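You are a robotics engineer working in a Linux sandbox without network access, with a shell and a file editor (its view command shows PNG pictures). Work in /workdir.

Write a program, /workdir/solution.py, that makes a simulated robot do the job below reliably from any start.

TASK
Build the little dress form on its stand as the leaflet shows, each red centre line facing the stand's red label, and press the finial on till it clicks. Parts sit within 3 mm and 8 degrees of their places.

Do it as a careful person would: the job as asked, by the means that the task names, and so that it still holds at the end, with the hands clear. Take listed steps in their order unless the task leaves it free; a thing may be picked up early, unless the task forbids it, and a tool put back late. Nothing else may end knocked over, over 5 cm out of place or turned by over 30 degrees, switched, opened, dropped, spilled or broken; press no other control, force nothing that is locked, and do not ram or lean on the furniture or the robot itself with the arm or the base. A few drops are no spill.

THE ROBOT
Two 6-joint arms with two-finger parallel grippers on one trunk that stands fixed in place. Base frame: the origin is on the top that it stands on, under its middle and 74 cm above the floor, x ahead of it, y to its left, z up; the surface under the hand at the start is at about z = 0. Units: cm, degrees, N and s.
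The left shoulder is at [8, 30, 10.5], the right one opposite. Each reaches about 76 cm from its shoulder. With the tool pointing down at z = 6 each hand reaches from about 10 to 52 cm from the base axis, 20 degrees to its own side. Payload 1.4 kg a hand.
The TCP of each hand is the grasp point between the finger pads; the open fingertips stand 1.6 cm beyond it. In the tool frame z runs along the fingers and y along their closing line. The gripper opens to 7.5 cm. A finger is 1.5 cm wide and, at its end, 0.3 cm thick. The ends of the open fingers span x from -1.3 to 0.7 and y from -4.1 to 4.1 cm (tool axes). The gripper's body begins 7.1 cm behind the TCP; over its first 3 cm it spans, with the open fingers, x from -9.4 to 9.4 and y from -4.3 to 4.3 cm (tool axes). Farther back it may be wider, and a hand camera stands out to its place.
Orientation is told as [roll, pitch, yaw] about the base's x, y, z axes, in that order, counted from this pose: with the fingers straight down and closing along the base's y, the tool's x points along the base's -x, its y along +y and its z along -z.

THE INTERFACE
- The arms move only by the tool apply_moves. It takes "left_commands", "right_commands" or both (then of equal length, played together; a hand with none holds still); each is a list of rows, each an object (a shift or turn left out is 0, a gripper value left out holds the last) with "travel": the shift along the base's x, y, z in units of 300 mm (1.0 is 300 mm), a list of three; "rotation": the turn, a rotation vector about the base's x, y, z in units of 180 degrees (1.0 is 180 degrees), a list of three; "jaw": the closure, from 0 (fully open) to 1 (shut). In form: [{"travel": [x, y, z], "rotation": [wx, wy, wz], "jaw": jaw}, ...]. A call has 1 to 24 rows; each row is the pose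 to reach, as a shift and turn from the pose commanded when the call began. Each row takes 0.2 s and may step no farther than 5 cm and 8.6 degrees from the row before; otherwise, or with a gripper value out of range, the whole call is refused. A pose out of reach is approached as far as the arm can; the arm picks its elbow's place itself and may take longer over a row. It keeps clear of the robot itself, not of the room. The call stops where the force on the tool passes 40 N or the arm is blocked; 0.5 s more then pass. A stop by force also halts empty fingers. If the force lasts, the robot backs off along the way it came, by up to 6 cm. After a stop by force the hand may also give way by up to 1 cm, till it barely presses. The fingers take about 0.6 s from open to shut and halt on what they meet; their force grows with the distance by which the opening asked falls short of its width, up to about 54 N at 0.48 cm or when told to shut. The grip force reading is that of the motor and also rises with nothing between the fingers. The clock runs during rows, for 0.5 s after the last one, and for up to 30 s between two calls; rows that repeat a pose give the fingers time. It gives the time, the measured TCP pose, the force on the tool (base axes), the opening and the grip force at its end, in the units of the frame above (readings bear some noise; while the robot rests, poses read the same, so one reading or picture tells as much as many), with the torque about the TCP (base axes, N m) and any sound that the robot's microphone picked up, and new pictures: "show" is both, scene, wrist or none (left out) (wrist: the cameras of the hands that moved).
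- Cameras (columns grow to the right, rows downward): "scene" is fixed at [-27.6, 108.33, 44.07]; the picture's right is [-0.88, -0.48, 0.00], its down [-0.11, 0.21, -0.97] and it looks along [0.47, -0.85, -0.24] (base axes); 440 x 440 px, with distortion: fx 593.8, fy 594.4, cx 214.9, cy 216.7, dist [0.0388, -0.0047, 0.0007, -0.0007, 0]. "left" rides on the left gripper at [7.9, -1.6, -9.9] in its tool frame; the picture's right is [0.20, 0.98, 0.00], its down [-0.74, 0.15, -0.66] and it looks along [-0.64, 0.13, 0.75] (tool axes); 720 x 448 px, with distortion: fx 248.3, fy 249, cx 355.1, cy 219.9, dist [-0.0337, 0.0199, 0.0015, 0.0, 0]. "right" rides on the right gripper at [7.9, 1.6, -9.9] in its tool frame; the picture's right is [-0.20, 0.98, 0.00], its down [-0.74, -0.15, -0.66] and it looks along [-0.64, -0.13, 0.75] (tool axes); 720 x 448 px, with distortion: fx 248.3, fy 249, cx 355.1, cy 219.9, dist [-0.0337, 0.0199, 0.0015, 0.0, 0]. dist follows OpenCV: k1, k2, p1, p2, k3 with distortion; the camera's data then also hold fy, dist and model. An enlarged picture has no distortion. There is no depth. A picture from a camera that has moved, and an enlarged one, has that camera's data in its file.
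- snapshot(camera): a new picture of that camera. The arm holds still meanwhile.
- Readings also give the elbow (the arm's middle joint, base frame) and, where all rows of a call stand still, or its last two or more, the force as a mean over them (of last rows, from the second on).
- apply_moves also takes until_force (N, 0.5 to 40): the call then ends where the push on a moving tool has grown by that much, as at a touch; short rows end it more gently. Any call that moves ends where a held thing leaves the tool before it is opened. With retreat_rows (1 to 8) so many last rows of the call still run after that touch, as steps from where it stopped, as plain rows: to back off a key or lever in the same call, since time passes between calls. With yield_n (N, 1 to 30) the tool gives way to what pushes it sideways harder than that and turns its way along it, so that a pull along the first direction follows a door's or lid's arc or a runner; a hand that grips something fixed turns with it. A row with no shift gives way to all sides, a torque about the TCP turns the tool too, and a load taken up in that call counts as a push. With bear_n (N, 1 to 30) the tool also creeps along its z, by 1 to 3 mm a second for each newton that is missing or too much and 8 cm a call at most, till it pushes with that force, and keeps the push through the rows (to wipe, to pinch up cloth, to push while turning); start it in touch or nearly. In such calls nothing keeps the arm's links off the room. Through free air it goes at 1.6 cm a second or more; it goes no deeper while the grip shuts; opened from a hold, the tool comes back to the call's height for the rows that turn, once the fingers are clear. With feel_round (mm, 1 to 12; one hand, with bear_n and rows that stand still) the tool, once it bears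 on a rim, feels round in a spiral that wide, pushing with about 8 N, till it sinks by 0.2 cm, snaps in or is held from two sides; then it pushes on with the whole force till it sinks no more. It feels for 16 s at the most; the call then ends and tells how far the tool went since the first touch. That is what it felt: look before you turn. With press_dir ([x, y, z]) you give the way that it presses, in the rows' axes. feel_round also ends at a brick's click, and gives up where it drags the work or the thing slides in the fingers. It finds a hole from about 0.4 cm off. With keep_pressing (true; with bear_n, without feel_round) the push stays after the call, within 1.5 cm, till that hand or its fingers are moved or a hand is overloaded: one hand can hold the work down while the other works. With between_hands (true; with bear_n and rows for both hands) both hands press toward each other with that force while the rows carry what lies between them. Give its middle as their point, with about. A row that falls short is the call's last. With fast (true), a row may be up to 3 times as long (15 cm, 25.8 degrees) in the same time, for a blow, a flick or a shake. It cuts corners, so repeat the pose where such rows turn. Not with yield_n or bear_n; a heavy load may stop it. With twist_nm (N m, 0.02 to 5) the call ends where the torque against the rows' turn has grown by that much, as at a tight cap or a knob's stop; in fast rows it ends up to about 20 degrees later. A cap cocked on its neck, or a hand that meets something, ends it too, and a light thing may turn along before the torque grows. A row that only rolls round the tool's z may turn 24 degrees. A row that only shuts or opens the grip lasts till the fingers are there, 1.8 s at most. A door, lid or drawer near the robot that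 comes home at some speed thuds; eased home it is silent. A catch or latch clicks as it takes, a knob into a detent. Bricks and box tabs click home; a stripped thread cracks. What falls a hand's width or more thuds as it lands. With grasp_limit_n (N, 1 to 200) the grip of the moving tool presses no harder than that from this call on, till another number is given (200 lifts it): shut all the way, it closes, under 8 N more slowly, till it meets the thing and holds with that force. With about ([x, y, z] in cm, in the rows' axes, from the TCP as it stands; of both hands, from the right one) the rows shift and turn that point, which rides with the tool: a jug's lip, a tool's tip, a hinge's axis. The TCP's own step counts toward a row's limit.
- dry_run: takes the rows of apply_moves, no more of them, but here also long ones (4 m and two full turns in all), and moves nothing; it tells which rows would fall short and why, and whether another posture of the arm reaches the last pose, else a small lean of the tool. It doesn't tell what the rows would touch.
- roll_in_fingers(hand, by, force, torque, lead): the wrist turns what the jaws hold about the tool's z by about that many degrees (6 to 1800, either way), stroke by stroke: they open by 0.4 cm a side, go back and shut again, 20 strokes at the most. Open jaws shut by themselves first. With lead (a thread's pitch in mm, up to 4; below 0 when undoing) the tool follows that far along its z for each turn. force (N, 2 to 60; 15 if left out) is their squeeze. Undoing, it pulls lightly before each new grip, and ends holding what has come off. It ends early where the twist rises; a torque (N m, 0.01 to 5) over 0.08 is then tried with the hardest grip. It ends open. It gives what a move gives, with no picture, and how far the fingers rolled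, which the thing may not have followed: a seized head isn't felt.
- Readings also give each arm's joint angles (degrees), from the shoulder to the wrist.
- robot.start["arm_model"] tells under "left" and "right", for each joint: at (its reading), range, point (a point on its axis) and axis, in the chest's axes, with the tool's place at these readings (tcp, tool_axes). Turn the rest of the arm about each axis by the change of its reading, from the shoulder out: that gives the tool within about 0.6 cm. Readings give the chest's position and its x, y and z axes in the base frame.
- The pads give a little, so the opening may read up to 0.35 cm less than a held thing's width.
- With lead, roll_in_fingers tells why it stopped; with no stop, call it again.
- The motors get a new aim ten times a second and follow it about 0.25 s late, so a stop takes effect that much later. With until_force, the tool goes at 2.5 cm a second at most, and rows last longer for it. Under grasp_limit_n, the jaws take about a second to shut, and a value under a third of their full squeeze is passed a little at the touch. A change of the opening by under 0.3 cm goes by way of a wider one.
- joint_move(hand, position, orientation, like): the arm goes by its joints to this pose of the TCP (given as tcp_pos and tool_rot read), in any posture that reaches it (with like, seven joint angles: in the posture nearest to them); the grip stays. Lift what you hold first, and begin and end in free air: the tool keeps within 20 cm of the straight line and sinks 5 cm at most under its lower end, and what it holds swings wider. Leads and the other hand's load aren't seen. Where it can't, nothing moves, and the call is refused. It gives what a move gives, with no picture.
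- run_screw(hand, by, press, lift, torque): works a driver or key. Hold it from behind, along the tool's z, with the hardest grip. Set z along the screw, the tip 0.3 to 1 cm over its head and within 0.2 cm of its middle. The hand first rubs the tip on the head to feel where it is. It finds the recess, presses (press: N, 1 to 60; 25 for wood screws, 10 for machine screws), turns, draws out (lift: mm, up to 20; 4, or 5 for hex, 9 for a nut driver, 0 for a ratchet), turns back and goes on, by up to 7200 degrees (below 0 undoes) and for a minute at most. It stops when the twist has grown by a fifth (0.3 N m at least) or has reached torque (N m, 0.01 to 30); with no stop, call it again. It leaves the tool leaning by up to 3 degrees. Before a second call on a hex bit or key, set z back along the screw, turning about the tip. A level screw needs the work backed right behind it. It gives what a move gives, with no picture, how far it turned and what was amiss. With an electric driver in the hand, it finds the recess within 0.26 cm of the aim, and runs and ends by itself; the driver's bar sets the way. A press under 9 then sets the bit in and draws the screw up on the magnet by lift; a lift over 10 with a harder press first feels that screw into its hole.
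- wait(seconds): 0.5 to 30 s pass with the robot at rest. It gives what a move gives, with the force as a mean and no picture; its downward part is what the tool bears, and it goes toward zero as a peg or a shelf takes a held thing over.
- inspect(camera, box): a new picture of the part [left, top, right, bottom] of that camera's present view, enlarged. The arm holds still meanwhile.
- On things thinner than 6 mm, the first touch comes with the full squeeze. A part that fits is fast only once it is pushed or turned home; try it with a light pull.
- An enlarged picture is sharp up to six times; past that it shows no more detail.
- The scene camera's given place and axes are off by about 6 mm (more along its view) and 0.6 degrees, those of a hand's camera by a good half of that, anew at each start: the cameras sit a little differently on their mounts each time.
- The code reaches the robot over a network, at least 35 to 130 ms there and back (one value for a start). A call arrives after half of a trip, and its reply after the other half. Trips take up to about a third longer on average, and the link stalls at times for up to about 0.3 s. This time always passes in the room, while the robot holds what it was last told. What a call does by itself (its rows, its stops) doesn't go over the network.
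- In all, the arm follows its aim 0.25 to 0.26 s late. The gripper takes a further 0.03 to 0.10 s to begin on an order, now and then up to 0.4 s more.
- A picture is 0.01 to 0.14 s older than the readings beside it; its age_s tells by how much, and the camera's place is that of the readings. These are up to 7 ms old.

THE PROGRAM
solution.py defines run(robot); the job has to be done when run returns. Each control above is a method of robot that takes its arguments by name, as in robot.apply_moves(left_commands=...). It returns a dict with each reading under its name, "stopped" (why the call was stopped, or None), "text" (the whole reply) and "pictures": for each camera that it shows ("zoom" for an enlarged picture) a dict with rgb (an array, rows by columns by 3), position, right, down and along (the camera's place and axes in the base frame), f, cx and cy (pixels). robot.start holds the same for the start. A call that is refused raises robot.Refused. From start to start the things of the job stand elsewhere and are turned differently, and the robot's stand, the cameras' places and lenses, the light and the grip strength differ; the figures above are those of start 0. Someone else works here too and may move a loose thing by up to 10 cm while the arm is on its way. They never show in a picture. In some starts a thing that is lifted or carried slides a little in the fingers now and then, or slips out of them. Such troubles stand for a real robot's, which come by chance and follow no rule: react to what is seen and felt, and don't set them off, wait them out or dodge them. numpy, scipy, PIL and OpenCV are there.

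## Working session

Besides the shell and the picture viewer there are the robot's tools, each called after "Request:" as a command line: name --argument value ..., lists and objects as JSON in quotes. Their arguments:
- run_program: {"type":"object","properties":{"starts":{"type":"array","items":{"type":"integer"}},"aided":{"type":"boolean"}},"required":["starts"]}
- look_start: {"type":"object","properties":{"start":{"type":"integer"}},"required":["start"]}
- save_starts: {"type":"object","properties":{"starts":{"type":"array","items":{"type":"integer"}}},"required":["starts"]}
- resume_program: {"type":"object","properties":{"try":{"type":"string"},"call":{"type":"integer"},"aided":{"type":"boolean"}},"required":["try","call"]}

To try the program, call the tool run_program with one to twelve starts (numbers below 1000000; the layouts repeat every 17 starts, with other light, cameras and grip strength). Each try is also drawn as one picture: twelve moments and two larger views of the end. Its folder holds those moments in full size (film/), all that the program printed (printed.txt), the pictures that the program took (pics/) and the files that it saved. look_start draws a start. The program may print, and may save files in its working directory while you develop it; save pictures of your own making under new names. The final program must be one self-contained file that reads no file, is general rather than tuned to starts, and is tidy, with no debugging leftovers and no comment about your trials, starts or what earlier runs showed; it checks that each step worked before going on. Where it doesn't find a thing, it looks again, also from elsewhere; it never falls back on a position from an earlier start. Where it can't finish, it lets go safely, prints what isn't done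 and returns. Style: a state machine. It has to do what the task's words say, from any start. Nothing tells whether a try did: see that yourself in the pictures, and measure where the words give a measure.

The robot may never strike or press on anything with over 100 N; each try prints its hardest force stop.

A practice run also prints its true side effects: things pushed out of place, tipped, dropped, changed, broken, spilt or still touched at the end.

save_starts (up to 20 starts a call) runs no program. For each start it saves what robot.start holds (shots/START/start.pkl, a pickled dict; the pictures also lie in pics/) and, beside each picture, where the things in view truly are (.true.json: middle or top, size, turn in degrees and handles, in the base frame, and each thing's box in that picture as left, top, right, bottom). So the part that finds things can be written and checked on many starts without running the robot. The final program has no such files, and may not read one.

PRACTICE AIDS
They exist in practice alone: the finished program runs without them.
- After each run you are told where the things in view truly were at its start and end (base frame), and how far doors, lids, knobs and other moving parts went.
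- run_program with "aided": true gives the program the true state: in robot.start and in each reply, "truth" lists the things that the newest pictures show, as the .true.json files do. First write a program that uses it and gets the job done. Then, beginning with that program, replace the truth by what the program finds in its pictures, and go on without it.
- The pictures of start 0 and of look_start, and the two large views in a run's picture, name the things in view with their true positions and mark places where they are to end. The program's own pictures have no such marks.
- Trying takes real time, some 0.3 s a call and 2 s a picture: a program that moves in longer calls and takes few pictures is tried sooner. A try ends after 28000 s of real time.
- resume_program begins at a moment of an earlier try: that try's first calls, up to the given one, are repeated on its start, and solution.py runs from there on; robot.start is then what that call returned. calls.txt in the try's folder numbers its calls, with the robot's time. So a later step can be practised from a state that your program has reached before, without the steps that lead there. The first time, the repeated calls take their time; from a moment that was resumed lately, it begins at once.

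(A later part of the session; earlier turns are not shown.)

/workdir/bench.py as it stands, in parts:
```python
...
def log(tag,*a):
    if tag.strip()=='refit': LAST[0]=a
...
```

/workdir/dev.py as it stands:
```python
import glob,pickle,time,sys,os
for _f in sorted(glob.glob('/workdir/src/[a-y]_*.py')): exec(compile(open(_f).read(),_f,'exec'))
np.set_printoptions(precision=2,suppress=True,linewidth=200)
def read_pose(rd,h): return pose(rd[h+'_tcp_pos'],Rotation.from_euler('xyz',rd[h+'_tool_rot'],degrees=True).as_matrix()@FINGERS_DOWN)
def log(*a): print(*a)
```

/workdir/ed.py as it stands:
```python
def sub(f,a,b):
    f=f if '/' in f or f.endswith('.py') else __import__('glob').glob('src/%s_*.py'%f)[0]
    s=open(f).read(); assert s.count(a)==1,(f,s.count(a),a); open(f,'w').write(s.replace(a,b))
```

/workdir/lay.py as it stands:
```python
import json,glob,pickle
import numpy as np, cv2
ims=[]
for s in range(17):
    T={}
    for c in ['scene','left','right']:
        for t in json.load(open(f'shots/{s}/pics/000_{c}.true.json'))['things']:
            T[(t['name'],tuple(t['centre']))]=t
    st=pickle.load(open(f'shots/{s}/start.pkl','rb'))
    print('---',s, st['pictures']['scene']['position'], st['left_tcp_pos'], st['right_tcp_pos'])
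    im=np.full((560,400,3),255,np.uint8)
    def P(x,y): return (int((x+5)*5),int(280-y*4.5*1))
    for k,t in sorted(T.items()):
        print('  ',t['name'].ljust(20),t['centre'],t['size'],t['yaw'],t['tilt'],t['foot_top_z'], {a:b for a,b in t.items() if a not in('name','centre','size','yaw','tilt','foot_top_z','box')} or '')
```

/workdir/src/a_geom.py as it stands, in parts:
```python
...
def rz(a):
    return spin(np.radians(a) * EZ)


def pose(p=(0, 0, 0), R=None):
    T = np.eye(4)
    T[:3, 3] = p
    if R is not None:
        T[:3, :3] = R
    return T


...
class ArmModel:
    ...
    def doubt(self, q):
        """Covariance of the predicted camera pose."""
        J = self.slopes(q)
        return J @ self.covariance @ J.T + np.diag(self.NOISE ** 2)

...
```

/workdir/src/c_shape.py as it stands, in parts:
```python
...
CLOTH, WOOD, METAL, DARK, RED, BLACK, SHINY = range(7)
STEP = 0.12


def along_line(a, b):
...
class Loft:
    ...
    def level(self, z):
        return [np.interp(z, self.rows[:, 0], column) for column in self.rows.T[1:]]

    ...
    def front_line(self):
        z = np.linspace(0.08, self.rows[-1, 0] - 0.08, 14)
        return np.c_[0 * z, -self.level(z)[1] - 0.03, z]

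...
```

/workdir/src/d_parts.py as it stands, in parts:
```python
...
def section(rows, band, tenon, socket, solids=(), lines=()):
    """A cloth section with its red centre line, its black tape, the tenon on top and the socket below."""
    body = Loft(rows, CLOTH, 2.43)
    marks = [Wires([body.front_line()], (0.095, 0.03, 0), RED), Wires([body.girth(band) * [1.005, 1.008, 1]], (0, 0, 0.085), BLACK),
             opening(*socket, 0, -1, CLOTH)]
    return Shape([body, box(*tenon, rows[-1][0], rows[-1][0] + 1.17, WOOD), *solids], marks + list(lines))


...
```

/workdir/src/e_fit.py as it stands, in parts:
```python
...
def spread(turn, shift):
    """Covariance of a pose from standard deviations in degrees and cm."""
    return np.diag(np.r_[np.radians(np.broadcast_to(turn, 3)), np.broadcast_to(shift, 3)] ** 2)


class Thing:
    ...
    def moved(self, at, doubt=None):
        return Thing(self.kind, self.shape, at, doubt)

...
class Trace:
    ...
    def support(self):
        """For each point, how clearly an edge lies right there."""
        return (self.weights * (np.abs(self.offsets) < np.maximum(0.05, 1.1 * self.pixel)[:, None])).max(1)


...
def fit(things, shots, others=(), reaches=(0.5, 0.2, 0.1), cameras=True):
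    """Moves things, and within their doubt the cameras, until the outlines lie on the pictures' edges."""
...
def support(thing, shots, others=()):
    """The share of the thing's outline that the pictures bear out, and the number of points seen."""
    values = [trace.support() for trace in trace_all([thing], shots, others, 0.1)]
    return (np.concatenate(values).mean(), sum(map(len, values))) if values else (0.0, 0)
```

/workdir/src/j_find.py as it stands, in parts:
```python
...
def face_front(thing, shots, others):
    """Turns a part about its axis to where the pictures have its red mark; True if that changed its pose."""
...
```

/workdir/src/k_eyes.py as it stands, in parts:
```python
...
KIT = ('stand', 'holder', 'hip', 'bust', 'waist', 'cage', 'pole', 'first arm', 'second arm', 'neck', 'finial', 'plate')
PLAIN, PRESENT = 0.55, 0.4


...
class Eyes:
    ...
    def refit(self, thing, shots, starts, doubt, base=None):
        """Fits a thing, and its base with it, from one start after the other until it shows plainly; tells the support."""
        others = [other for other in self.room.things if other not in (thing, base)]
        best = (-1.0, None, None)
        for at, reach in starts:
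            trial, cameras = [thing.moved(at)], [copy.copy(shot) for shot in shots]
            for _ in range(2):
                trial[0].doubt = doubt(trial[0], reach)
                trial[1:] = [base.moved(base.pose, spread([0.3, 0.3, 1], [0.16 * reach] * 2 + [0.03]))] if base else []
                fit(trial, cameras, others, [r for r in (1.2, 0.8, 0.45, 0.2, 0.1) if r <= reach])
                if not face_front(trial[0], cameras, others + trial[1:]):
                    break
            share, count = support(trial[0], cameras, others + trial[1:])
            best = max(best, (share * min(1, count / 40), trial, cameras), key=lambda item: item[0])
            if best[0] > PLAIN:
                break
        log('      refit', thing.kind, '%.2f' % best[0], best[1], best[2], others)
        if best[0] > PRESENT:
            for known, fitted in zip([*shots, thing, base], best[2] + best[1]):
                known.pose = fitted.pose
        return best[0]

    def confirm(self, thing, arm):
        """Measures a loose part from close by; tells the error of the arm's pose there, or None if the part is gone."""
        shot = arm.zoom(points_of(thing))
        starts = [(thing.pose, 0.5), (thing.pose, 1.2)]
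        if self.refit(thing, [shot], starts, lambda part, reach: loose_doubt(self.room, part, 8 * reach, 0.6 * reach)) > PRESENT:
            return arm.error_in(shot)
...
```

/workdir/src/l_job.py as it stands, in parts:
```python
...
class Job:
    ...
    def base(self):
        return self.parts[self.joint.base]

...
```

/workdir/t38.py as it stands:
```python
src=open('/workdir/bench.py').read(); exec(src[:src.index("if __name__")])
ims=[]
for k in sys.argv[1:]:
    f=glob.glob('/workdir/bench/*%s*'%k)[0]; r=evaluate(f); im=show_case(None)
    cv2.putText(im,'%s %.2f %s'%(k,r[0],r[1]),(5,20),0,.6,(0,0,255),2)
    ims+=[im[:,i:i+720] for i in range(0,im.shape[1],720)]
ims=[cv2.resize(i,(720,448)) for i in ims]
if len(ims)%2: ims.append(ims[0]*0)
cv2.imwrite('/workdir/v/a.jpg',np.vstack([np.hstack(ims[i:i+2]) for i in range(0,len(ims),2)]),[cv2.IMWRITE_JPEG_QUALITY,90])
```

```bash
cd /workdir; cat mkbench.py; cat replay.py; python3 lay.py | head -60
```

```text
# replays a run with its own code and saves the inputs of each measurement
import sys,glob,json
run=sys.argv[1]
code=open('/workdir/runs/%s/solution.py'%run).read().replace('def run(self):','def run(self, state=State.SURVEY):').replace('        state = State.SURVEY\n','')
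exec(compile(code,'sol','exec')); run=sys.argv[1]
src=open('/workdir/replay.py').read(); exec(src[src.index('import json'):src.index("if __name__")])
PICS=False
def dump(tag,kind,obj):
    job=JOB[0]; r=job.rig.robot
    save('/workdir/bench/%s_%04d_%s_%s.pkl'%(run,r.n,tag,kind),(job,obj,list(TRUEBOARD)),r)
_z=Arm.zoom; _c=Eyes.confirm; _m=Eyes.measure_load; _o=getattr(Job,'offset_seen',None)
def confirm(self,thing,arm):
    shot=_z(arm,points_of(thing)); dump('confirm',thing.kind,(thing,arm,shot))
    Arm.zoom=lambda *a: shot
    try: return _c(self,thing,arm)
    finally: Arm.zoom=_z
def measure_load(self,arm,shots,reach,base=None):
    dump('load',arm.load.kind,(arm,shots,reach,base)); return _m(self,arm,shots,reach,base)
def offset_seen(self,name,shots):
    dump('seen',kind_of(name),(name,shots)); return _o(self,name,shots)
Eyes.confirm=confirm; Eyes.measure_load=measure_load; Job.offset_seen=offset_seen
if '_identify' in globals(): Eyes.identify=_identify
n=int(sys.argv[2]) if len(sys.argv)>2 else min(int(f.split('_')[-2]) for f in glob.glob('/workdir/runs/%s/state_*CHOOSE.pkl'%run))
replay(run,n,10**6,loose=False)
exec(open('/workdir/dev.py').read())
exec(open('/workdir/xlib.py').read())
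import json
class Stop(BaseException): pass
class Replay:
    class Refused(Exception): pass
    def __init__(self,run,n,end=10**9,loose=False):
        self.run,self.n,self.end,self.loose=run,n,end,loose
        self.calls=pickle.load(open(run+'/calls.pkl','rb'))
        files=sorted((f for f in os.listdir(run+'/pics') if f.endswith('.png') and not f.startswith('000')),key=lambda f:int(f.split('_')[0]))
        shots=[c[0] for c in self.calls if c[1] in('snapshot','inspect')]
        self.files=dict(zip(shots[::-1],files[::-1])); self.by={c[0]:c for c in self.calls}
        self.start=dict(self.calls[0][3])
        if os.path.exists(run+'/start.pkl'): self.start=pickle.load(open(run+'/start.pkl','rb'))
    def picture(self,f):
        d=json.load(open(self.run+'/pics/'+f[:-4]+'.json')); d['rgb']=cv2.imread(self.run+'/pics/'+f)[...,::-1].copy(); return d
    def __getattr__(self,name):
        def g(**k):
            self.n+=1
            if self.n>self.end or self.n not in self.by: raise Stop('end')
            if self.by[self.n][1]!=name:
                if name=='apply_moves' and self.loose: self.n-=1; return {}
                while self.loose and self.by[self.n][1] in('apply_moves','wait') and self.by[self.n][1]!=name:
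                    JOB[0].rig.readings.update(self.by[self.n][3]); self.n+=1
                if self.by[self.n][1]!=name: raise Stop('diverged at %d: %s vs %s'%(self.n,name,self.by[self.n][1]))
            rep=dict(self.by[self.n][3])
            if self.n in self.files:
                f=self.files[self.n]; rep['pictures']={f[:-4].split('_')[1]:self.picture(f)}
            return rep
        return g
def replay(run,n,end,before=None,loose=True):
    run='/workdir/runs/'+run; os.makedirs('/tmp/rp',exist_ok=True); os.chdir('/tmp/rp')
    path=sorted(glob.glob(run+'/state_%04d_*.pkl'%n))[-1]; r=Replay(run,n,end,loose); job=load(path,r); JOB[0]=job
    if before: before(job)
    try: job.run(State[path[:-4].split('_',3)[-1]])
    except Stop as s: print('STOP',s)
    return job
if __name__=='__main__': replay(sys.argv[1],int(sys.argv[2]),int(sys.argv[3]))
--- 0 [-27.6  108.33  44.07] [39.8, 29.63, 12.43] [39.61, -29.64, 12.46]
   blue project board   [35.6, -2.0, 1.4] [68.0, 38.0, 2.8] -90.0 0 [0.0, 2.8] 
   bust section         [34.6, 23.6, 4.8] [10.2, 5.8, 8.4] -16.0 0 [0.6, 9.0] 
   dress form leaflet   [65.4, -2.0, 13.3] [42.0, 19.3, 26.5] -90.0 0 [0.0, 26.5] 
   form arm             [33.8, 37.1, 3.6] [3.0, 2.7, 7.2] 0.0 0 [0.0, 7.2] 
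   form arm             [52.2, -21.3, 4.2] [3.0, 2.7, 7.2] -79.0 0 [0.6, 7.8] 
   hip section          [46.6, -8.8, 4.0] [9.0, 5.7, 6.8] -180.0 0 [0.6, 7.4] 
   neck plate           [19.7, -15.8, 1.0] [3.0, 3.0, 0.8] 92.0 0 [0.6, 1.4] 
   neck section         [37.6, -31.8, 2.5] [3.3, 2.8, 3.9] -88.0 0 [0.6, 4.5] 
   skirt cage           [30.0, 9.1, 2.1] [8.8, 5.6, 3.1] -16.0 0 [0.5, 3.6] 
   small form stand     [31.6, -2.0, 2.6] [11.6, 9.3, 4.0] -90.0 0 [0.6, 4.6] 
   square form pole     [45.6, 11.0, 5.4] [1.8, 1.8, 9.6] -90.0 0 [0.6, 10.2] 
   waist section        [8.8, -10.3, 2.2] [7.3, 4.8, 4.4] -83.0 0 [0.0, 4.4] 
   wooden finial        [49.0, -34.2, 2.1] [2.3, 2.3, 3.0] -135.0 0 [0.6, 3.6] 
--- 1 [-45.53 106.4   45.49] [39.93, 29.6, 11.41] [39.61, -29.7, 12.13]
   blue project board   [35.6, 18.0, 1.4] [68.0, 38.0, 2.8] -90.0 0 [0.0, 2.8] 
   bust section         [45.3, 19.0, 4.8] [10.2, 5.8, 8.4] -166.0 0 [0.6, 9.0] 
   dress form leaflet   [65.6, 16.4, 13.3] [42.0, 19.3, 26.5] -90.0 0 [0.0, 26.5] 
   form arm             [19.3, 50.0, 4.2] [3.0, 2.7, 7.2] 136.0 0 [0.6, 7.8] 
   form arm             [24.2, -20.8, 3.6] [3.0, 2.7, 7.2] 100.0 0 [0.0, 7.2] 
   hip section          [42.3, -16.5, 4.0] [9.0, 5.7, 6.8] -103.0 8 [-0.1, 8.0] 
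   neck plate           [17.2, -5.4, 1.0] [3.0, 3.0, 0.8] 39.0 0 [0.6, 1.4] 
   neck section         [32.2, 31.7, 2.5] [3.3, 2.8, 3.9] 29.0 0 [0.6, 4.5] 
   skirt cage           [19.0, 35.7, 2.1] [8.8, 5.6, 3.1] -25.0 0 [0.5, 3.6] 
   small form stand     [31.6, 18.0, 2.6] [11.6, 9.3, 4.0] -90.0 0 [0.6, 4.6] 
   square form pole     [45.6, 31.0, 5.4] [1.8, 1.8, 9.6] -90.0 0 [0.6, 10.2] 
   waist section        [38.1, 43.4, 2.8] [7.3, 4.8, 4.4] -58.0 0 [0.6, 5.0] 
   wooden finial        [28.7, -12.4, 2.1] [2.3, 2.3, 3.0] -167.0 0 [0.6, 3.6] 
--- 2 [  7.61 -80.1   34.01] [25.0, 48.74, 11.15] [39.85, -29.62, 11.82]
   blue project board   [35.6, 8.0, 1.4] [68.0, 38.0, 2.8] -90.0 0 [0.0, 2.8] 
   bust section         [19.9, 35.7, 4.8] [10.2, 5.8, 8.4] 70.0 0 [0.6, 9.0] 
   form arm             [47.2, 2.0, 4.2] [3.0, 2.7, 7.2] -167.0 0 [0.6, 7.8] 
   form arm             [52.0, 30.0, 4.2] [3.0, 2.7, 7.2] -52.0 0 [0.6, 7.8] 
   hip section          [47.1, -24.3, 4.0] [9.0, 5.7, 6.8] 159.0 0 [0.6, 7.4] 
   neck plate           [32.3, -24.0, 1.0] [3.0, 3.0, 0.8] -48.0 0 [0.6, 1.4] 
   neck section         [24.1, -18.8, 2.5] [3.3, 2.8, 3.9] -120.0 0 [0.6, 4.5] 
   skirt cage           [48.2, 13.8, 2.1] [8.8, 5.6, 3.1] -98.0 0 [0.5, 3.6] 
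   small form stand     [31.6, 8.0, 2.6] [11.6, 9.3, 4.0] -90.0 0 [0.6, 4.6] 
   square form pole     [45.6, 21.0, 5.4] [1.8, 1.8, 9.6] -90.0 0 [0.6, 10.2] 
   waist section        [44.9, 39.6, 2.8] [7.3, 4.8, 4.4] -89.0 0 [0.6, 5.0] 
   wooden finial        [40.7, 9.8, 2.1] [2.3, 2.3, 3.0] -11.0 0 [0.6, 3.6] 
--- 3 [ -62.87 -118.3    76.06] [39.87, 29.62, 11.11] [39.86, -29.62, 11.91]
   blue project board   [35.6, 8.0, 1.4] [68.0, 38.0, 2.8] -90.0 0 [0.0, 2.8] 
   bust section         [40.6, 35.7, 4.8] [10.2, 5.8, 8.4] -89.0 0 [0.6, 9.0] 
   dress form leaflet   [65.4, 8.0, 13.3] [42.0, 19.3, 26.5] -90.0 0 [0.0, 26.5] 
   form arm             [27.0, -29.8, 3.6] [3.0, 2.7, 7.2] 24.0 0 [0.0, 7.2] 
   form arm             [35.4, 17.4, 4.2] [3.0, 2.7, 7.2] -65.0 0 [0.6, 7.8] 
   hip section          [49.1, -18.9, 4.0] [9.0, 5.7, 6.8] 121.0 0 [0.6, 7.4] 
   neck plate           [41.1, -2.2, 1.0] [3.0, 3.0, 0.8] -103.0 0 [0.6, 1.4] 
   neck section         [48.8, 11.7, 2.5] [3.3, 2.8, 3.9] 19.0 0 [0.6, 4.5] 
   skirt cage           [18.7, 39.1, 2.1] [8.8, 5.6, 3.1] 54.0 0 [0.5, 3.6] 
   small form stand     [31.6, 8.0, 2.6] [11.6, 9.3, 4.0] -90.0 0 [0.6, 4.6] 
   square form pole     [45.6, 21.0, 5.4] [1.8, 1.8, 9.6] -90.0 0 [0.6, 10.2] 
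   waist section        [32.0, 26.5, 2.8] [7.3, 4.8, 4.4] -129.0 0 [0.6, 5.0] 
   wooden finial        [39.0, -8.3, 2.1] [2.3, 2.3, 3.0] 45.0 0 [0.6, 3.6] 
--- 4 [ -0.32  28.5  133.13] [39.88, 29.62, 10.88] [39.92, -29.6, 11.66]
   blue project board   [35.6, 8.0, 1.4] [68.0, 38.0, 2.8] -90.0 0 [0.0, 2.8] 
   bust section         [49.7, 34.2, 4.8] [10.2, 5.8, 8.4] 84.0 0 [0.6, 9.0] 
   dress form leaflet   [65.4, 8.0, 13.3] [42.0, 19.3, 26.5] -90.0 0 [0.0, 26.5] 
   form arm             [30.6, 46.2, 3.6] [3.0, 2.7, 7.2] -136.0 0 [0.0, 7.2] Traceback (most recent call last):
  File "/workdir/lay.py", line 10, in <module>
    print('---',s, st['pictures']['scene']['position'], st['left_tcp_pos'], st['right_tcp_pos'])
    ~~~~~^^^^^^^^^^^^^^^^^^^^^^^^^^^^^^^^^^^^^^^^^^^^^^^^^^^^^^^^^^^^^^^^^^^^^^^^^^^^^^^^^^^^^^^
BrokenPipeError: [Errno 32] Broken pipe
```

```bash
cd /workdir; cat dev.py; time OMP_NUM_THREADS=1 python3 bench.py 0
```

```text
import glob,pickle,time,sys,os
for _f in sorted(glob.glob('/workdir/src/[a-y]_*.py')): exec(compile(open(_f).read(),_f,'exec'))
np.set_printoptions(precision=2,suppress=True,linewidth=200)
def read_pose(rd,h): return pose(rd[h+'_tcp_pos'],Rotation.from_euler('xyz',rd[h+'_tool_rot'],degrees=True).as_matrix()@FINGERS_DOWN)
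def log(*a): print(*a)
  ! 019_start20_0448_confirm_arm.pkl 0.74 [ 0.047  0.05  -0.013 -5.468]
  ! 021_start22_0557_confirm_arm.pkl 0.49 [-0.017  0.04   0.046 -0.109]
  ! 021_start22_0696_load_plate.pkl 0.54 [-0.48  -0.19   0.049 -0.   ]
  ! 022_start27_0358_confirm_arm.pkl 0.65 [ 0.163 -0.002 -0.019 16.609]
  ! 022_start27_0375_load_arm.pkl 0.71 [-0.033  0.004 -0.033 10.856]
  ! 022_start27_0457_load_arm.pkl 0.66 [ 0.124  0.06   0.129 25.18 ]
  ! 022_start27_0464_confirm_arm.pkl 0.59 [ 0.28   0.003 -0.019 22.465]
  ! 022_start27_0469_confirm_arm.pkl 0.71 [ 0.256 -0.425 -0.098 13.515]
  ! 022_start27_0542_load_neck.pkl 0.75 [-0.008 -0.023  0.031 -3.881]
  ! 022_start27_0548_load_neck.pkl 0.78 [ 0.086  0.057  0.016 -3.618]
  ! 022_start27_0554_load_neck.pkl 0.71 [ -0.054   0.097  -0.056 -16.487]
  ! 022_start27_0561_load_neck.pkl 0.69 [ -0.036   0.204  -0.054 -14.87 ]
  ! 022_start27_0566_load_neck.pkl 0.68 [ -0.039   0.107  -0.042 -14.236]
  ! 022_start27_0570_load_neck.pkl 0.7 [ -0.018   0.178  -0.063 -12.572]
  ! 022_start27_0580_load_neck.pkl 0.73 [  0.025  -0.076   0.    -22.463]
  ! 022_start27_0587_confirm_neck.pkl 0.75 [-0.016  0.015  0.043 -5.826]
  ! 022_start27_0775_seen_arm.pkl 0.89 [ 0.076  0.085 -0.026 -5.12 ]
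  ! 022_start27_0780_seen_arm.pkl 0.65 [ 0.022  0.039 -0.008 -5.634]
  ! 022_start29_0653_confirm_arm.pkl 0.51 [ 0.094 -0.103 -0.032  7.286]
  ! 022_start29_0874_seen_arm.pkl 0.6 [ 0.373  0.177 -0.205  0.113]
('confirm', 'arm') 34 support 0.728 rms [0.111 0.126 0.053 6.35 ] rel 0 t 0.04
('confirm', 'bust') 6 support 0.762 rms [0.052 0.027 0.042 0.409] rel 0 t 0.06
('confirm', 'cage') 4 support 0.767 rms [0.031 0.05  0.064 0.3  ] rel 0 t 0.05
('confirm', 'finial') 9 support 0.934 rms [0.043 0.042 0.027 0.   ] rel 0 t 0.04
('confirm', 'hip') 6 support 0.733 rms [0.08  0.035 0.058 0.346] rel 0 t 0.05
('confirm', 'neck') 13 support 0.832 rms [0.047 0.045 0.019 1.891] rel 0 t 0.09
('confirm', 'plate') 10 support 0.885 rms [0.064 0.056 0.012 0.   ] rel 0 t 0.04
('confirm', 'pole') 4 support 0.805 rms [0.022 0.025 0.025 0.564] rel 0 t 0.03
('confirm', 'waist') 4 support 0.828 rms [0.026 0.037 0.019 0.596] rel 0 t 0.05
('load', 'arm') 47 support 0.797 rms [0.06  0.075 0.042 4.2  ] rel [0.049 0.055 0.074 2.06 ] t 0.13
('load', 'bust') 17 support 0.779 rms [0.058 0.064 0.036 0.437] rel [0.064 0.047 0.065 0.853] t 0.16
('load', 'cage') 16 support 0.690 rms [0.061 0.073 0.051 0.323] rel [0.041 0.031 0.057 1.471] t 0.14
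('load', 'finial') 14 support 0.957 rms [0.062 0.062 0.045 0.   ] rel [0.053 0.028 0.082 0.427] t 0.09
('load', 'hip') 17 support 0.789 rms [0.065 0.077 0.046 0.372] rel [0.044 0.056 0.049 1.065] t 0.13
('load', 'neck') 28 support 0.793 rms [0.054 0.086 0.051 7.045] rel [0.107 0.258 0.094 5.866] t 0.23
('load', 'plate') 19 support 0.731 rms [0.12  0.097 0.052 0.   ] rel [0.138 0.045 0.036 0.521] t 0.15
('load', 'pole') 28 support 0.763 rms [0.097 0.09  0.04  1.472] rel [0.03  0.034 0.037 1.478] t 0.11
('load', 'waist') 16 support 0.793 rms [0.091 0.057 0.047 0.278] rel [0.037 0.051 0.055 0.336] t 0.16
('seen', 'arm') 16 support 0.769 rms [0.119 0.085 0.06  2.205] rel [0.128 0.074 0.074 2.181] t 0.11
('seen', 'bust') 4 support 0.720 rms [0.084 0.105 0.062 0.33 ] rel [0.041 0.05  0.044 1.314] t 0.14
('seen', 'cage') 4 support 0.740 rms [0.073 0.048 0.03  0.412] rel [0.03  0.019 0.027 1.068] t 0.14
('seen', 'finial') 4 support 0.890 rms [0.064 0.069 0.027 0.   ] rel [0.046 0.009 0.087 0.796] t 0.09
('seen', 'hip') 4 support 0.790 rms [0.053 0.087 0.053 0.395] rel [0.054 0.077 0.032 1.25 ] t 0.13
('seen', 'neck') 4 support 0.612 rms [0.067 0.099 0.038 0.551] rel [0.032 0.047 0.075 0.621] t 0.22
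('seen', 'plate') 4 support 0.753 rms [0.039 0.067 0.053 0.   ] rel [0.051 0.061 0.022 0.552] t 0.10
('seen', 'pole') 4 support 0.802 rms [0.126 0.101 0.032 0.922] rel [0.009 0.022 0.008 1.05 ] t 0.10
('seen', 'waist') 4 support 0.708 rms [0.094 0.041 0.063 0.339] rel [0.027 0.028 0.02  0.122] t 0.14
real	0m28.207s
user	0m52.886s
sys	0m1.259s
```

```bash
cd /workdir; OMP_NUM_THREADS=1 python3 t38.py 27_0542 27_0554 27_0580 2>/dev/null
```

```text
(no output)
```

View /workdir/v/a.jpg

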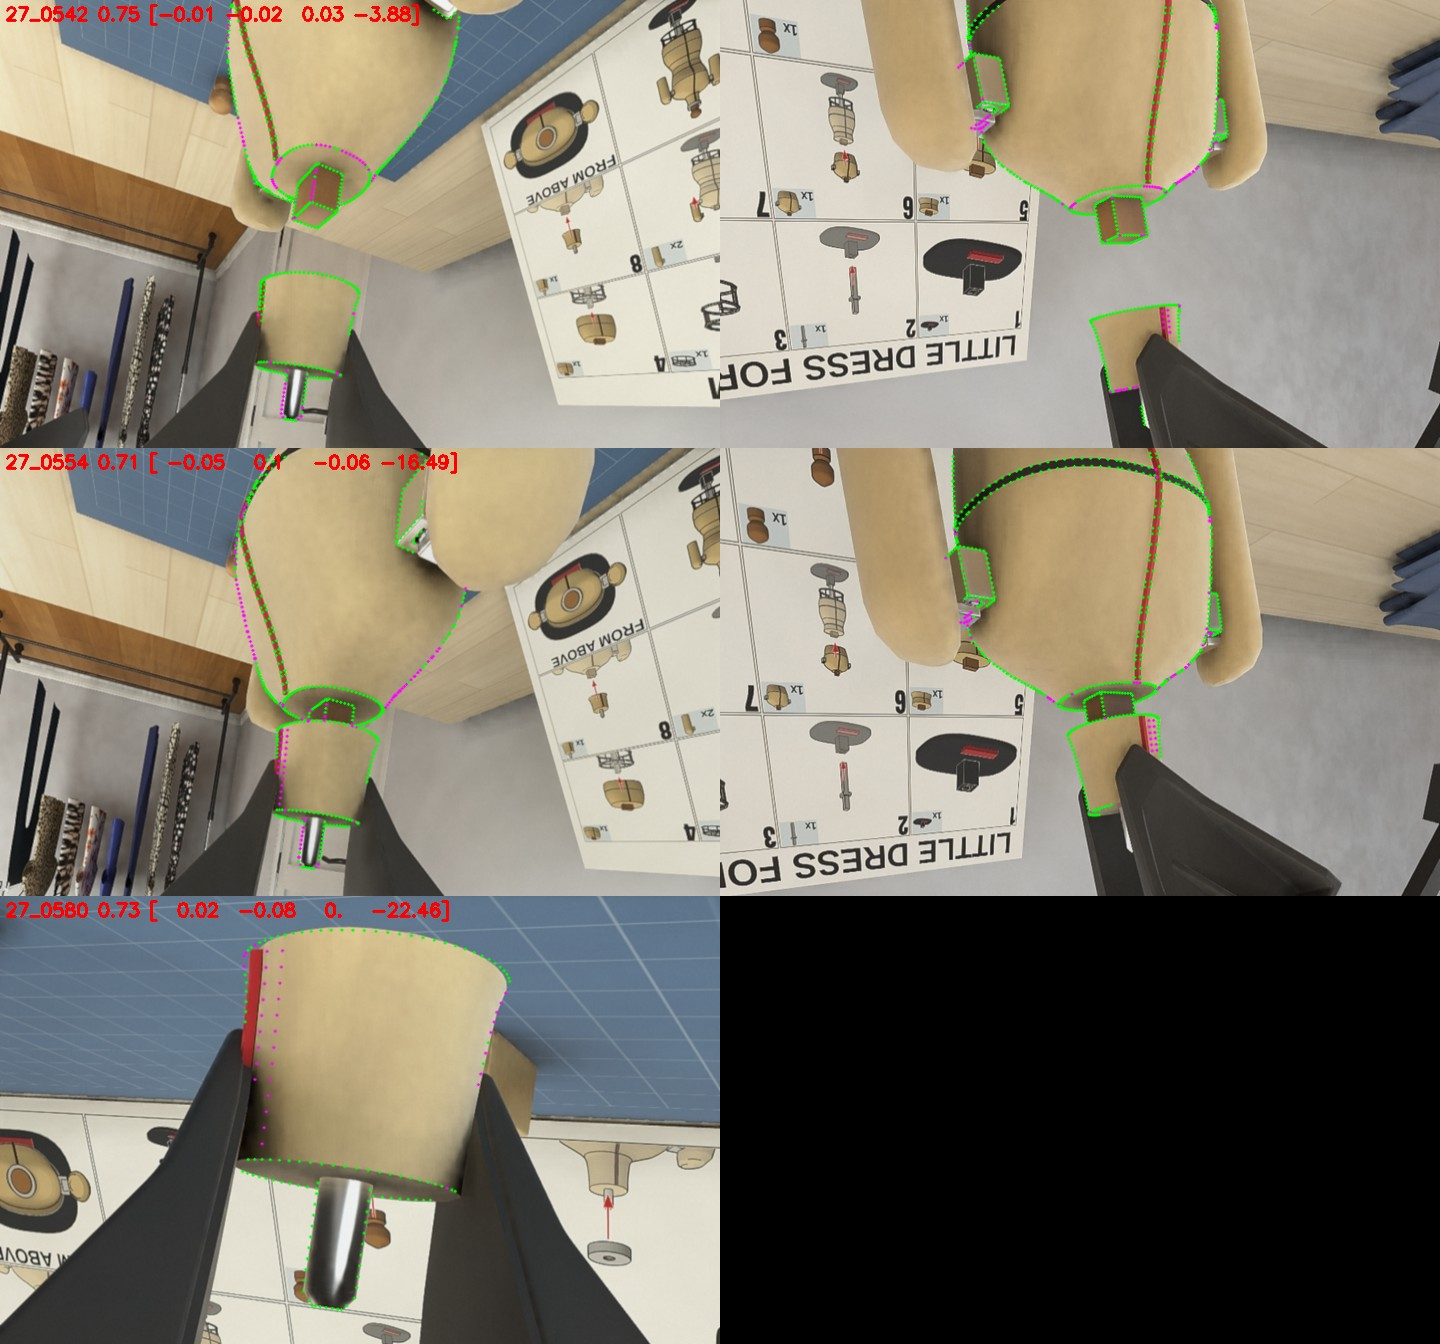

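```bash
cd /workdir; OMP_NUM_THREADS=1 python3 t38.py 27_0358 27_0375 27_0457 27_0464 27_0469 29_0653 2>/dev/null; sed -n '/== CHOOSE bust/,/== CHOOSE second arm/p' runs/022_start27/printed.txt | cut -c1-190 | tail -75
```

```text
== CHOOSE bust call 351 clock 495.8 real 756 cpu 72
   plan first arm 4 right grip yaw 180 tilt 40 w 2.7 FINAL [31.71 -8.   17.71] yaw -92.3 lean 0.2
== FETCH first arm call 351 clock 495.8 real 757 cpu 73
      round first arm 0.99
      round finial 0.95
      round plate 0.71
      refit 0.73 #358 arm [ 22.56 -23.31   0.59] yaw 128.0 lean 0.5 TRUE d[ 0.16  0.   -0.01] yaw 112 tilt 0 (own yaw 128)
   at [ 0.01  0.   -0.  ] [0.6 1.  0.2]
   gap 2.46 2.7011543194931753
== PRESENT first arm call 365 clock 522.2 real 784 cpu 73
      refit 0.70 #375 arm [31.53 -8.07 20.86] yaw -100.2 lean 2.4 TRUE d[-0.03  0.   -0.03] yaw -111 tilt 1 (own yaw -100)
   measure [0.23 3.23 8.36] base 0.76 [-0.4 -0.3 -0.1]
   slid 0.28 8.2
TROUBLE Trouble('the first arm has slid in the fingers')
== RECOVER first arm call 375 clock 540.3 real 812 cpu 74
== CHOOSE first arm call 376 clock 542.0 real 814 cpu 74
   plan first arm 4 right grip yaw -172 tilt 38 w 2.4 stage [ 46.87 -31.7    0.6 ] yaw 180.0 lean 0.0
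== SET_DOWN first arm call 376 clock 542.0 real 814 cpu 75
      refit 0.54 #381 arm [ 47.12 -31.38   6.6 ] yaw 173.0 lean 3.8 TRUE d[-0.06  0.01  0.01] yaw 170 tilt 1 (own yaw 173)
   slid 0.22 8.4
   down [ 0.05  0.08 -0.06] [-1.5  0.1  3.9]
      refit 0.75 #388 arm [ 46.68 -31.8    0.56] yaw 177.5 lean 0.0 TRUE d[ 0.04  0.08 -0.04] yaw 177 tilt 0 (own yaw 178)
== CHOOSE first arm call 388 clock 562.6 real 841 cpu 76
   plan first arm 99 right grip yaw 180 tilt 45 w 2.7 FINAL [31.77 -8.04 17.67] yaw -92.2 lean 0.1
== FETCH first arm call 388 clock 562.6 real 841 cpu 76
      round first arm 0.99
      refit 0.66 #393 arm [ 46.73 -31.83   0.53] yaw 179.1 lean 0.1 TRUE d[ 0.1   0.06 -0.07] yaw 177 tilt 0 (own yaw 179)
   at [-0.02 -0.03 -0.16] [ 0.2  0.6 -0.5]
   gap 2.53 2.7011543194931753
== PRESENT first arm call 401 clock 579.0 real 857 cpu 76
      refit 0.78 #410 arm [32.35 -8.32 21.12] yaw -94.2 lean 0.9 TRUE d[0.03 0.01 0.02] yaw -95 tilt 1 (own yaw -94)
   measure [0.69 3.43 1.96] base 0.75 [-0.4 -0.2 -1.3]
   slid 0.23 1.5
== LINE_UP first arm call 410 clock 593.4 real 878 cpu 78
   settle [-0.05  0.09  1.53] [2.4 0.8 1.3]
   settle [0.02 0.04 1.48] [1.1 0.7 0.3]
      refit 0.75 #417 arm [31.64 -7.91 19.16] yaw -92.6 lean 0.4 TRUE d[ 0.07 -0.03 -0.04] yaw -93 tilt 0 (own yaw -93)
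   measure [0.15 1.48 0.48] base 0.75 [0.9 0.  0.9]
   slid 0.06 0.2
== ENTER first arm call 418 clock 601.5 real 891 cpu 78
   push 0.77 [ 0.06 -0.04  0.97] [ 0.5  0.8 -0.1]
   push 0.77 [ 0.01 -0.07  0.65] [0.8 0.5 0.5]
      refit 0.76 #423 arm [31.77 -8.14 18.33] yaw -93.0 lean 0.5 TRUE d[ 0.01 -0.    0.03] yaw -93 tilt 0 (own yaw -93)
   measure [0.03 0.64 1.1 ] base 0.76 [ 0.7  0.  -0.2]
   slid 0.08 1.1
== SEAT first arm call 423 clock 605.8 real 900 cpu 78
   push 0.39 [0.04 0.05 0.54] [ 0.   0.8 -0.2]
   push 0.05 [0.06 0.14 0.05] [-2.9  0.7 -2.1]
   push -0.15 [0.05 0.06 0.02] [ 1.8 -0.3  1.8]
      refit 0.74 #429 arm [31.84 -8.04 17.7 ] yaw -92.5 lean 0.5 TRUE d[ 0.07 -0.07  0.  ] yaw -92 tilt 1 (own yaw -92)
   measure [0.04 0.05 0.71] base 0.76 [-0.1 -1.1  1.1]
   slid 0.08 0.8
== RELEASE first arm call 429 clock 611.8 real 911 cpu 78
   eased [-0.1   0.07  0.04] [ 1.7 -0.3  1.9]
== CHECK first arm call 433 clock 617.4 real 916 cpu 78
      refit 0.76 #435 arm [31.78 -8.07 17.6 ] yaw -93.6 lean 2.3 TRUE d[ 0.02 -0.01  0.01] yaw -92 tilt 2 (own yaw -94)
   check first arm [0.07 0.05 2.29] arm [31.78 -8.07 17.6 ] yaw -93.6 lean 2.3 TRUE d[ 0.02 -0.01  0.01] yaw -92 tilt 2 (own yaw -94)
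== CHOOSE first arm call 435 clock 617.4 real 918 cpu 79
   plan second arm 4 left grip yaw -105 tilt 55 w 3.0 stage [46.92 23.3   0.6 ] yaw 100.0 lean 0.0
== FETCH second arm call 435 clock 617.4 real 919 cpu 80
      round second arm 0.95
      refit 0.68 #442 arm [33.59 33.71  1.19] yaw -167.7 lean 89.0 TRUE d[-0.03  0.06 -0.02] yaw 177 tilt 89 (own yaw -168)
   at [-0.01  0.04 -0.12] [-0.4 -1.4  1.5]
   gap 2.87 2.9920170056353004
== SET_DOWN second arm call 452 clock 645.2 real 946 cpu 81
      refit 0.67 #457 arm [46.61 23.31  6.82] yaw 95.1 lean 1.9 TRUE d[0.12 0.06 0.13] yaw 70 tilt 1 (own yaw 95)
   slid 0.24 5.3
   down [ 0.09 -0.03  0.05] [-0.1 -0.5 -0.1]
      refit 0.60 #464 arm [47.16 23.35  0.58] yaw 97.4 lean 0.2 TRUE d[ 0.28  0.   -0.02] yaw 75 tilt 0 (own yaw 97)
== CHOOSE second arm call 464 clock 663.3 real 970 cpu 81
```

View /workdir/v/a.jpg

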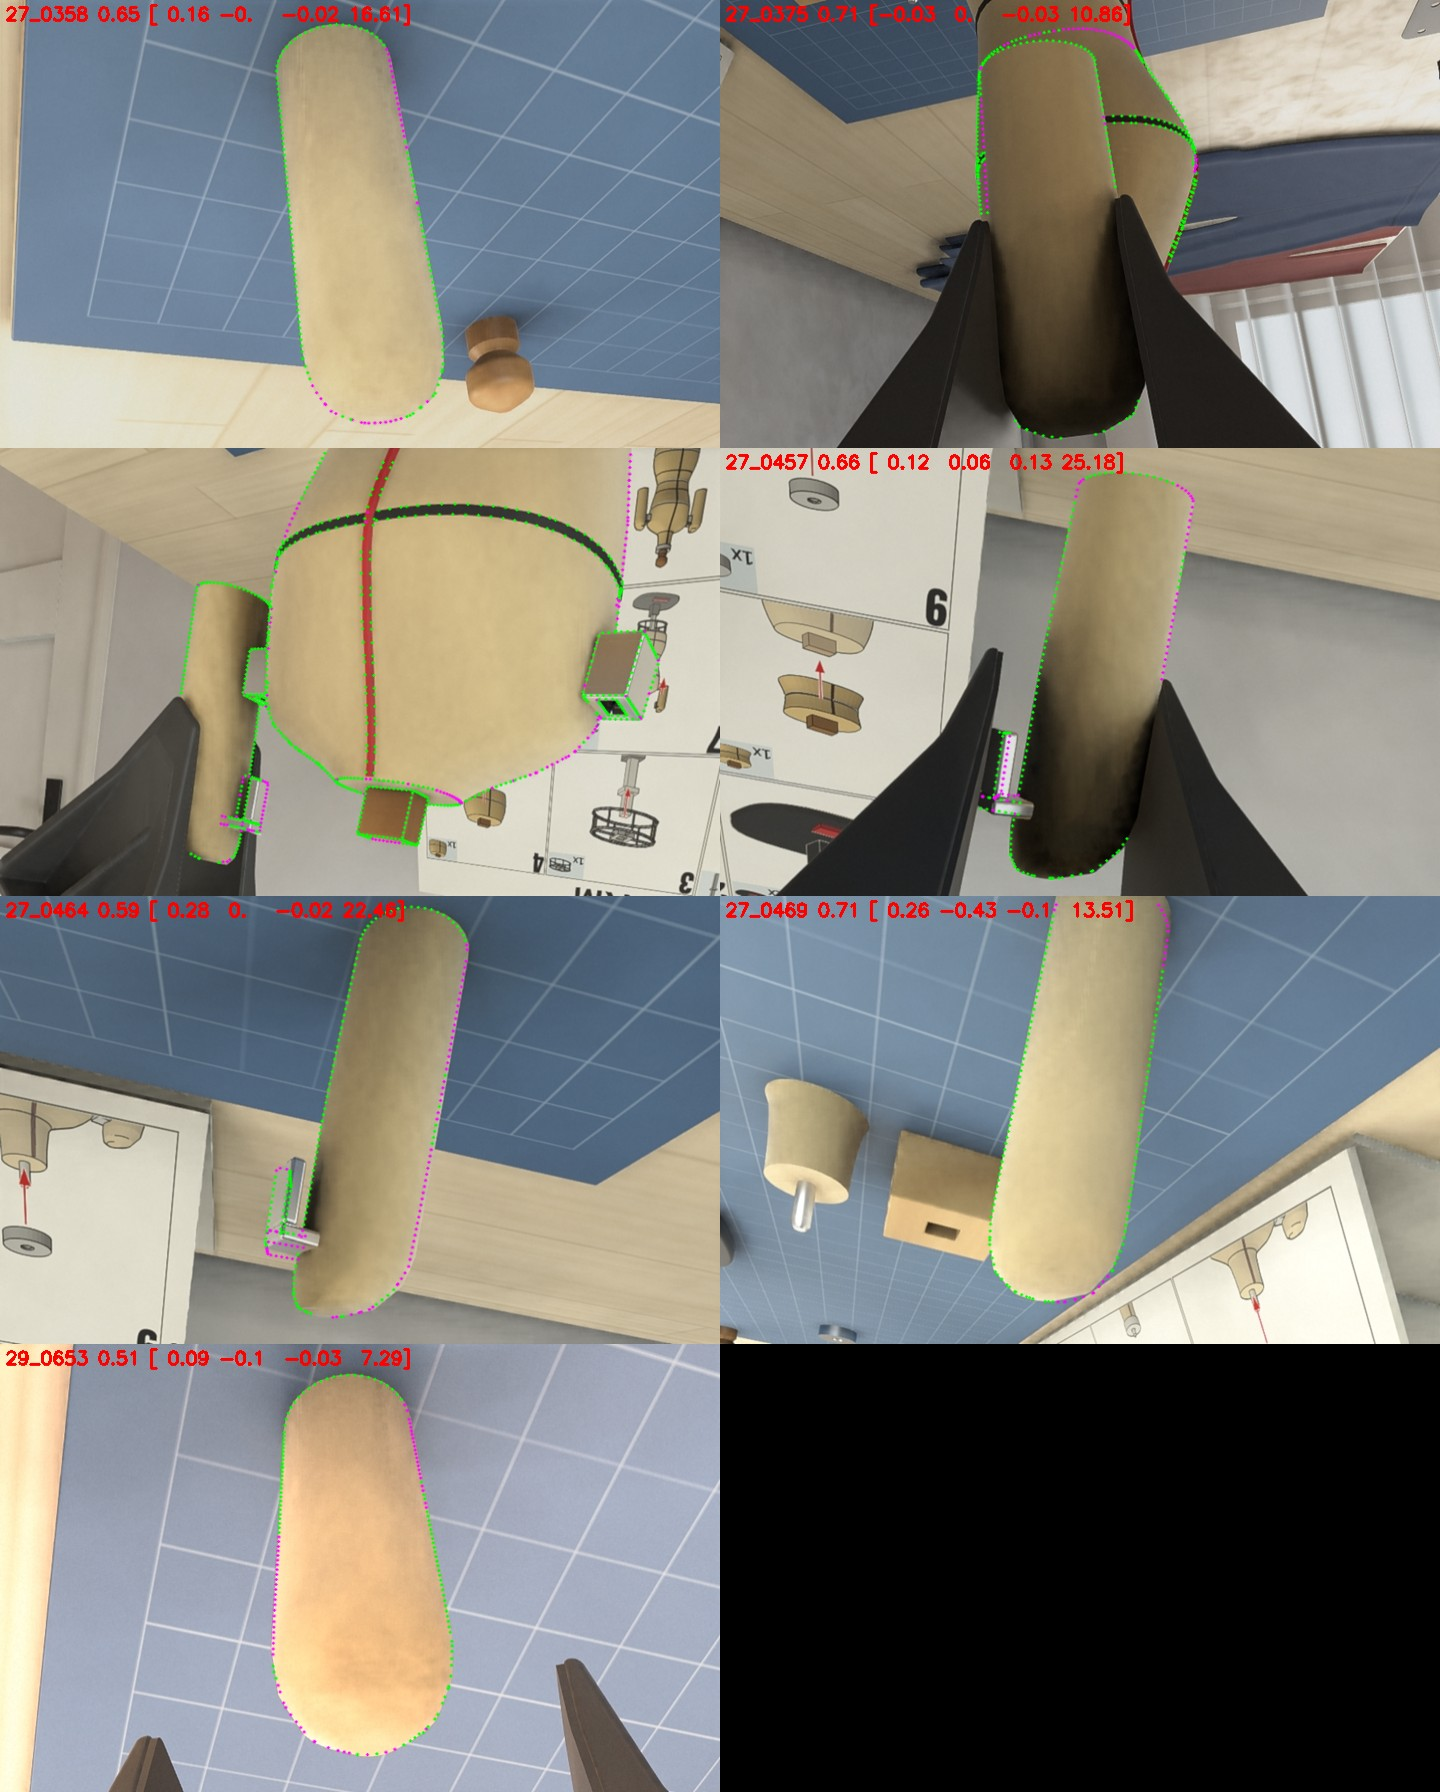

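```bash
cd /workdir; cp -r src src_bak5; cat > /tmp/ed1.py <<'E'
from ed import sub
sub('k','''        others = [other for other in self.room.things if other not in (thing, base)]
        best = (-1.0, None, None)
        for at, reach in starts:
            trial, cameras = [thing.moved(at)], [copy.copy(shot) for shot in shots]
            for _ in range(2):
                trial[0].doubt = doubt(trial[0], reach)
                trial[1:] = [base.moved(base.pose, spread([0.3, 0.3, 1], [0.16 * reach] * 2 + [0.03]))] if base else []
                fit(trial, cameras, others, [r for r in (1.2, 0.8, 0.45, 0.2, 0.1) if r <= reach])
                if not face_front(trial[0], cameras, others + trial[1:]):
                    break
            share, count = support(trial[0], cameras, others + trial[1:])
            best = max(best, (share * min(1, count / 40), trial, cameras), key=lambda item: item[0])
            if best[0] > PLAIN:
                break
        log('      refit', thing.kind, '%.2f' % best[0], best[1], best[2], others)
        if best[0] > PRESENT:
            for known, fitted in zip([*shots, thing, base], best[2] + best[1]):
                known.pose = fitted.pose
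        return best[0]
''','''        others = [other for other in self.room.things if other not in (thing, base)]

        def attempt(at, reach, handicap=0):
            part, cameras = thing.moved(at, doubt(thing.moved(at), reach)), [copy.copy(shot) for shot in shots]
            bases = [base.moved(base.pose, spread([0.3, 0.3, 1], [0.16 * reach] * 2 + [0.03]))] if base else []
            fit([part, *bases], cameras, others, [r for r in (1.2, 0.8, 0.45, 0.2, 0.1) if r <= reach])
            share, count = support(part, cameras, others + bases)
            return Attempt((share - 0.45) * count - handicap, share * min(1, count / 40), part, bases, cameras)

        attempts = []
        for at, reach in starts:
            first = attempt(at, reach, 2 * len(attempts) ** 0.5)
            if face_front(first.part, first.cameras, others + first.bases):
                first = attempt(first.part.pose, reach)
            attempts += [first] + [attempt(first.part.pose @ pose(R=rz(turn)), 0.5, 3 + abs(turn) / 6)
                                   for turn in VAGUE_TURNS.get(thing.kind, ())]
            best = max(attempts, key=lambda option: (option.share > PRESENT, option.merit))
            if best.share > PLAIN:
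                break
        log('      refit', thing.kind, '%.2f' % best.share, [best.part, *best.bases], best.cameras, others)
        if best.share > PRESENT:
            for known, fitted in zip([*shots, thing, base], [*best.cameras, best.part, *best.bases]):
                known.pose = fitted.pose
        return best.share
''')
sub('k','''PLAIN, PRESENT = 0.55, 0.4
''','''PLAIN, PRESENT = 0.62, 0.4

# Nearly round parts show their turn only by a small mark, so they are also fitted from these other turns.
VAGUE_TURNS = {'arm': (-28, -14, 14, 28), 'neck': (-18, -9, 9, 18)}

Attempt = collections.namedtuple('Attempt', 'merit share part bases cameras')
''')
sub('c','''-self.level(z)[1] - 0.03, z]''','''-self.level(z)[1] - RED_LINE[1], z]''')
sub('c','''STEP = 0.12
''','''STEP = 0.12
RED_LINE = (0.095, float(os.environ.get('TH', 0.03)), 0)
''')
s=open('src/d_parts.py').read().replace('(0.095, 0.03, 0)','RED_LINE'); open('src/d_parts.py','w').write(s)
E
python3 /tmp/ed1.py 2>&1 || PYTHONPATH=. python3 /tmp/ed1.py; for th in 0.03 0.05 0.065; do echo TH $th; TH=$th OMP_NUM_THREADS=1 python3 bench.py 0 neck waist; done
```

```text
TH 0.03
  ! 022_start27_0542_load_neck.pkl 0.76 [-0.011 -0.021  0.014 -3.866]
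  ! 022_start27_0548_load_neck.pkl 0.78 [ 0.086  0.057  0.016 -3.618]
  ! 022_start27_0561_load_neck.pkl 0.75 [-0.052  0.217 -0.05  -5.311]
  ! 022_start27_0566_load_neck.pkl 0.77 [-0.046  0.115 -0.038 -4.505]
  ! 022_start27_0580_load_neck.pkl 0.9 [ 0.026 -0.073 -0.001 -7.464]
  ! 022_start27_0587_confirm_neck.pkl 0.75 [-0.016  0.015  0.043 -5.826]
('confirm', 'neck') 13 support 0.832 rms [0.047 0.045 0.019 1.891] rel 0 t 0.20
('confirm', 'waist') 4 support 0.828 rms [0.026 0.037 0.019 0.596] rel 0 t 0.06
('load', 'neck') 28 support 0.812 rms [0.054 0.088 0.051 2.23 ] rel [0.106 0.258 0.094 1.765] t 0.66
('load', 'waist') 16 support 0.793 rms [0.091 0.057 0.047 0.278] rel [0.037 0.051 0.055 0.336] t 0.17
('seen', 'neck') 4 support 0.612 rms [0.067 0.099 0.038 0.551] rel [0.032 0.047 0.075 0.621] t 2.01
('seen', 'waist') 4 support 0.708 rms [0.094 0.041 0.063 0.339] rel [0.027 0.028 0.02  0.122] t 0.16
TH 0.05
  ! 022_start27_0529_confirm_neck.pkl 0.76 [ 0.047 -0.011  0.031 -4.078]
  ! 022_start27_0542_load_neck.pkl 0.76 [-0.014 -0.024  0.017 -7.754]
  ! 022_start27_0548_load_neck.pkl 0.78 [ 0.087  0.056  0.018 -4.414]
  ! 022_start27_0561_load_neck.pkl 0.75 [-0.054  0.206 -0.043 -5.111]
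  ! 022_start27_0566_load_neck.pkl 0.76 [-0.05   0.115 -0.037 -4.606]
  ! 022_start27_0580_load_neck.pkl 0.89 [ 0.033 -0.074 -0.002 -8.618]
  ! 022_start27_0587_confirm_neck.pkl 0.73 [-0.004  0.015  0.037 -6.904]
('confirm', 'neck') 13 support 0.830 rms [0.047 0.045 0.018 2.398] rel 0 t 0.20
('confirm', 'waist') 4 support 0.828 rms [0.026 0.033 0.024 0.544] rel 0 t 0.06
('load', 'neck') 28 support 0.802 rms [0.06  0.085 0.051 2.805] rel [0.108 0.258 0.095 2.365] t 0.92
('load', 'waist') 16 support 0.793 rms [0.091 0.059 0.046 0.295] rel [0.037 0.051 0.056 0.325] t 0.17
('seen', 'neck') 4 support 0.603 rms [0.07  0.097 0.037 0.717] rel [0.033 0.045 0.078 0.817] t 1.96
('seen', 'waist') 4 support 0.708 rms [0.097 0.042 0.062 0.375] rel [0.026 0.027 0.023 0.132] t 0.16
TH 0.065
  ! 022_start27_0529_confirm_neck.pkl 0.76 [ 0.05  -0.01   0.029 -4.39 ]
  ! 022_start27_0542_load_neck.pkl 0.76 [-0.02  -0.023  0.016 -8.258]
  ! 022_start27_0548_load_neck.pkl 0.76 [ 0.084  0.056  0.017 -4.31 ]
  ! 022_start27_0561_load_neck.pkl 0.73 [ -0.038   0.186  -0.043 -14.248]
  ! 022_start27_0566_load_neck.pkl 0.72 [ -0.041   0.103  -0.041 -14.309]
  ! 022_start27_0580_load_neck.pkl 0.9 [ 0.047 -0.068 -0.003 -3.588]
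  ! 022_start27_0587_confirm_neck.pkl 0.72 [ 0.026  0.017  0.025 -4.076]
('confirm', 'neck') 13 support 0.831 rms [0.048 0.045 0.016 1.975] rel 0 t 0.20
('confirm', 'waist') 4 support 0.825 rms [0.026 0.033 0.024 0.576] rel 0 t 0.06
('load', 'neck') 28 support 0.786 rms [0.064 0.081 0.051 4.368] rel [0.112 0.257 0.095 4.415] t 1.15
('load', 'waist') 16 support 0.789 rms [0.088 0.06  0.047 0.304] rel [0.036 0.05  0.056 0.312] t 0.17
('seen', 'neck') 4 support 0.590 rms [0.069 0.095 0.038 1.252] rel [0.034 0.042 0.077 1.378] t 2.31
('seen', 'waist') 4 support 0.705 rms [0.096 0.043 0.062 0.383] rel [0.026 0.027 0.023 0.135] t 0.16
```

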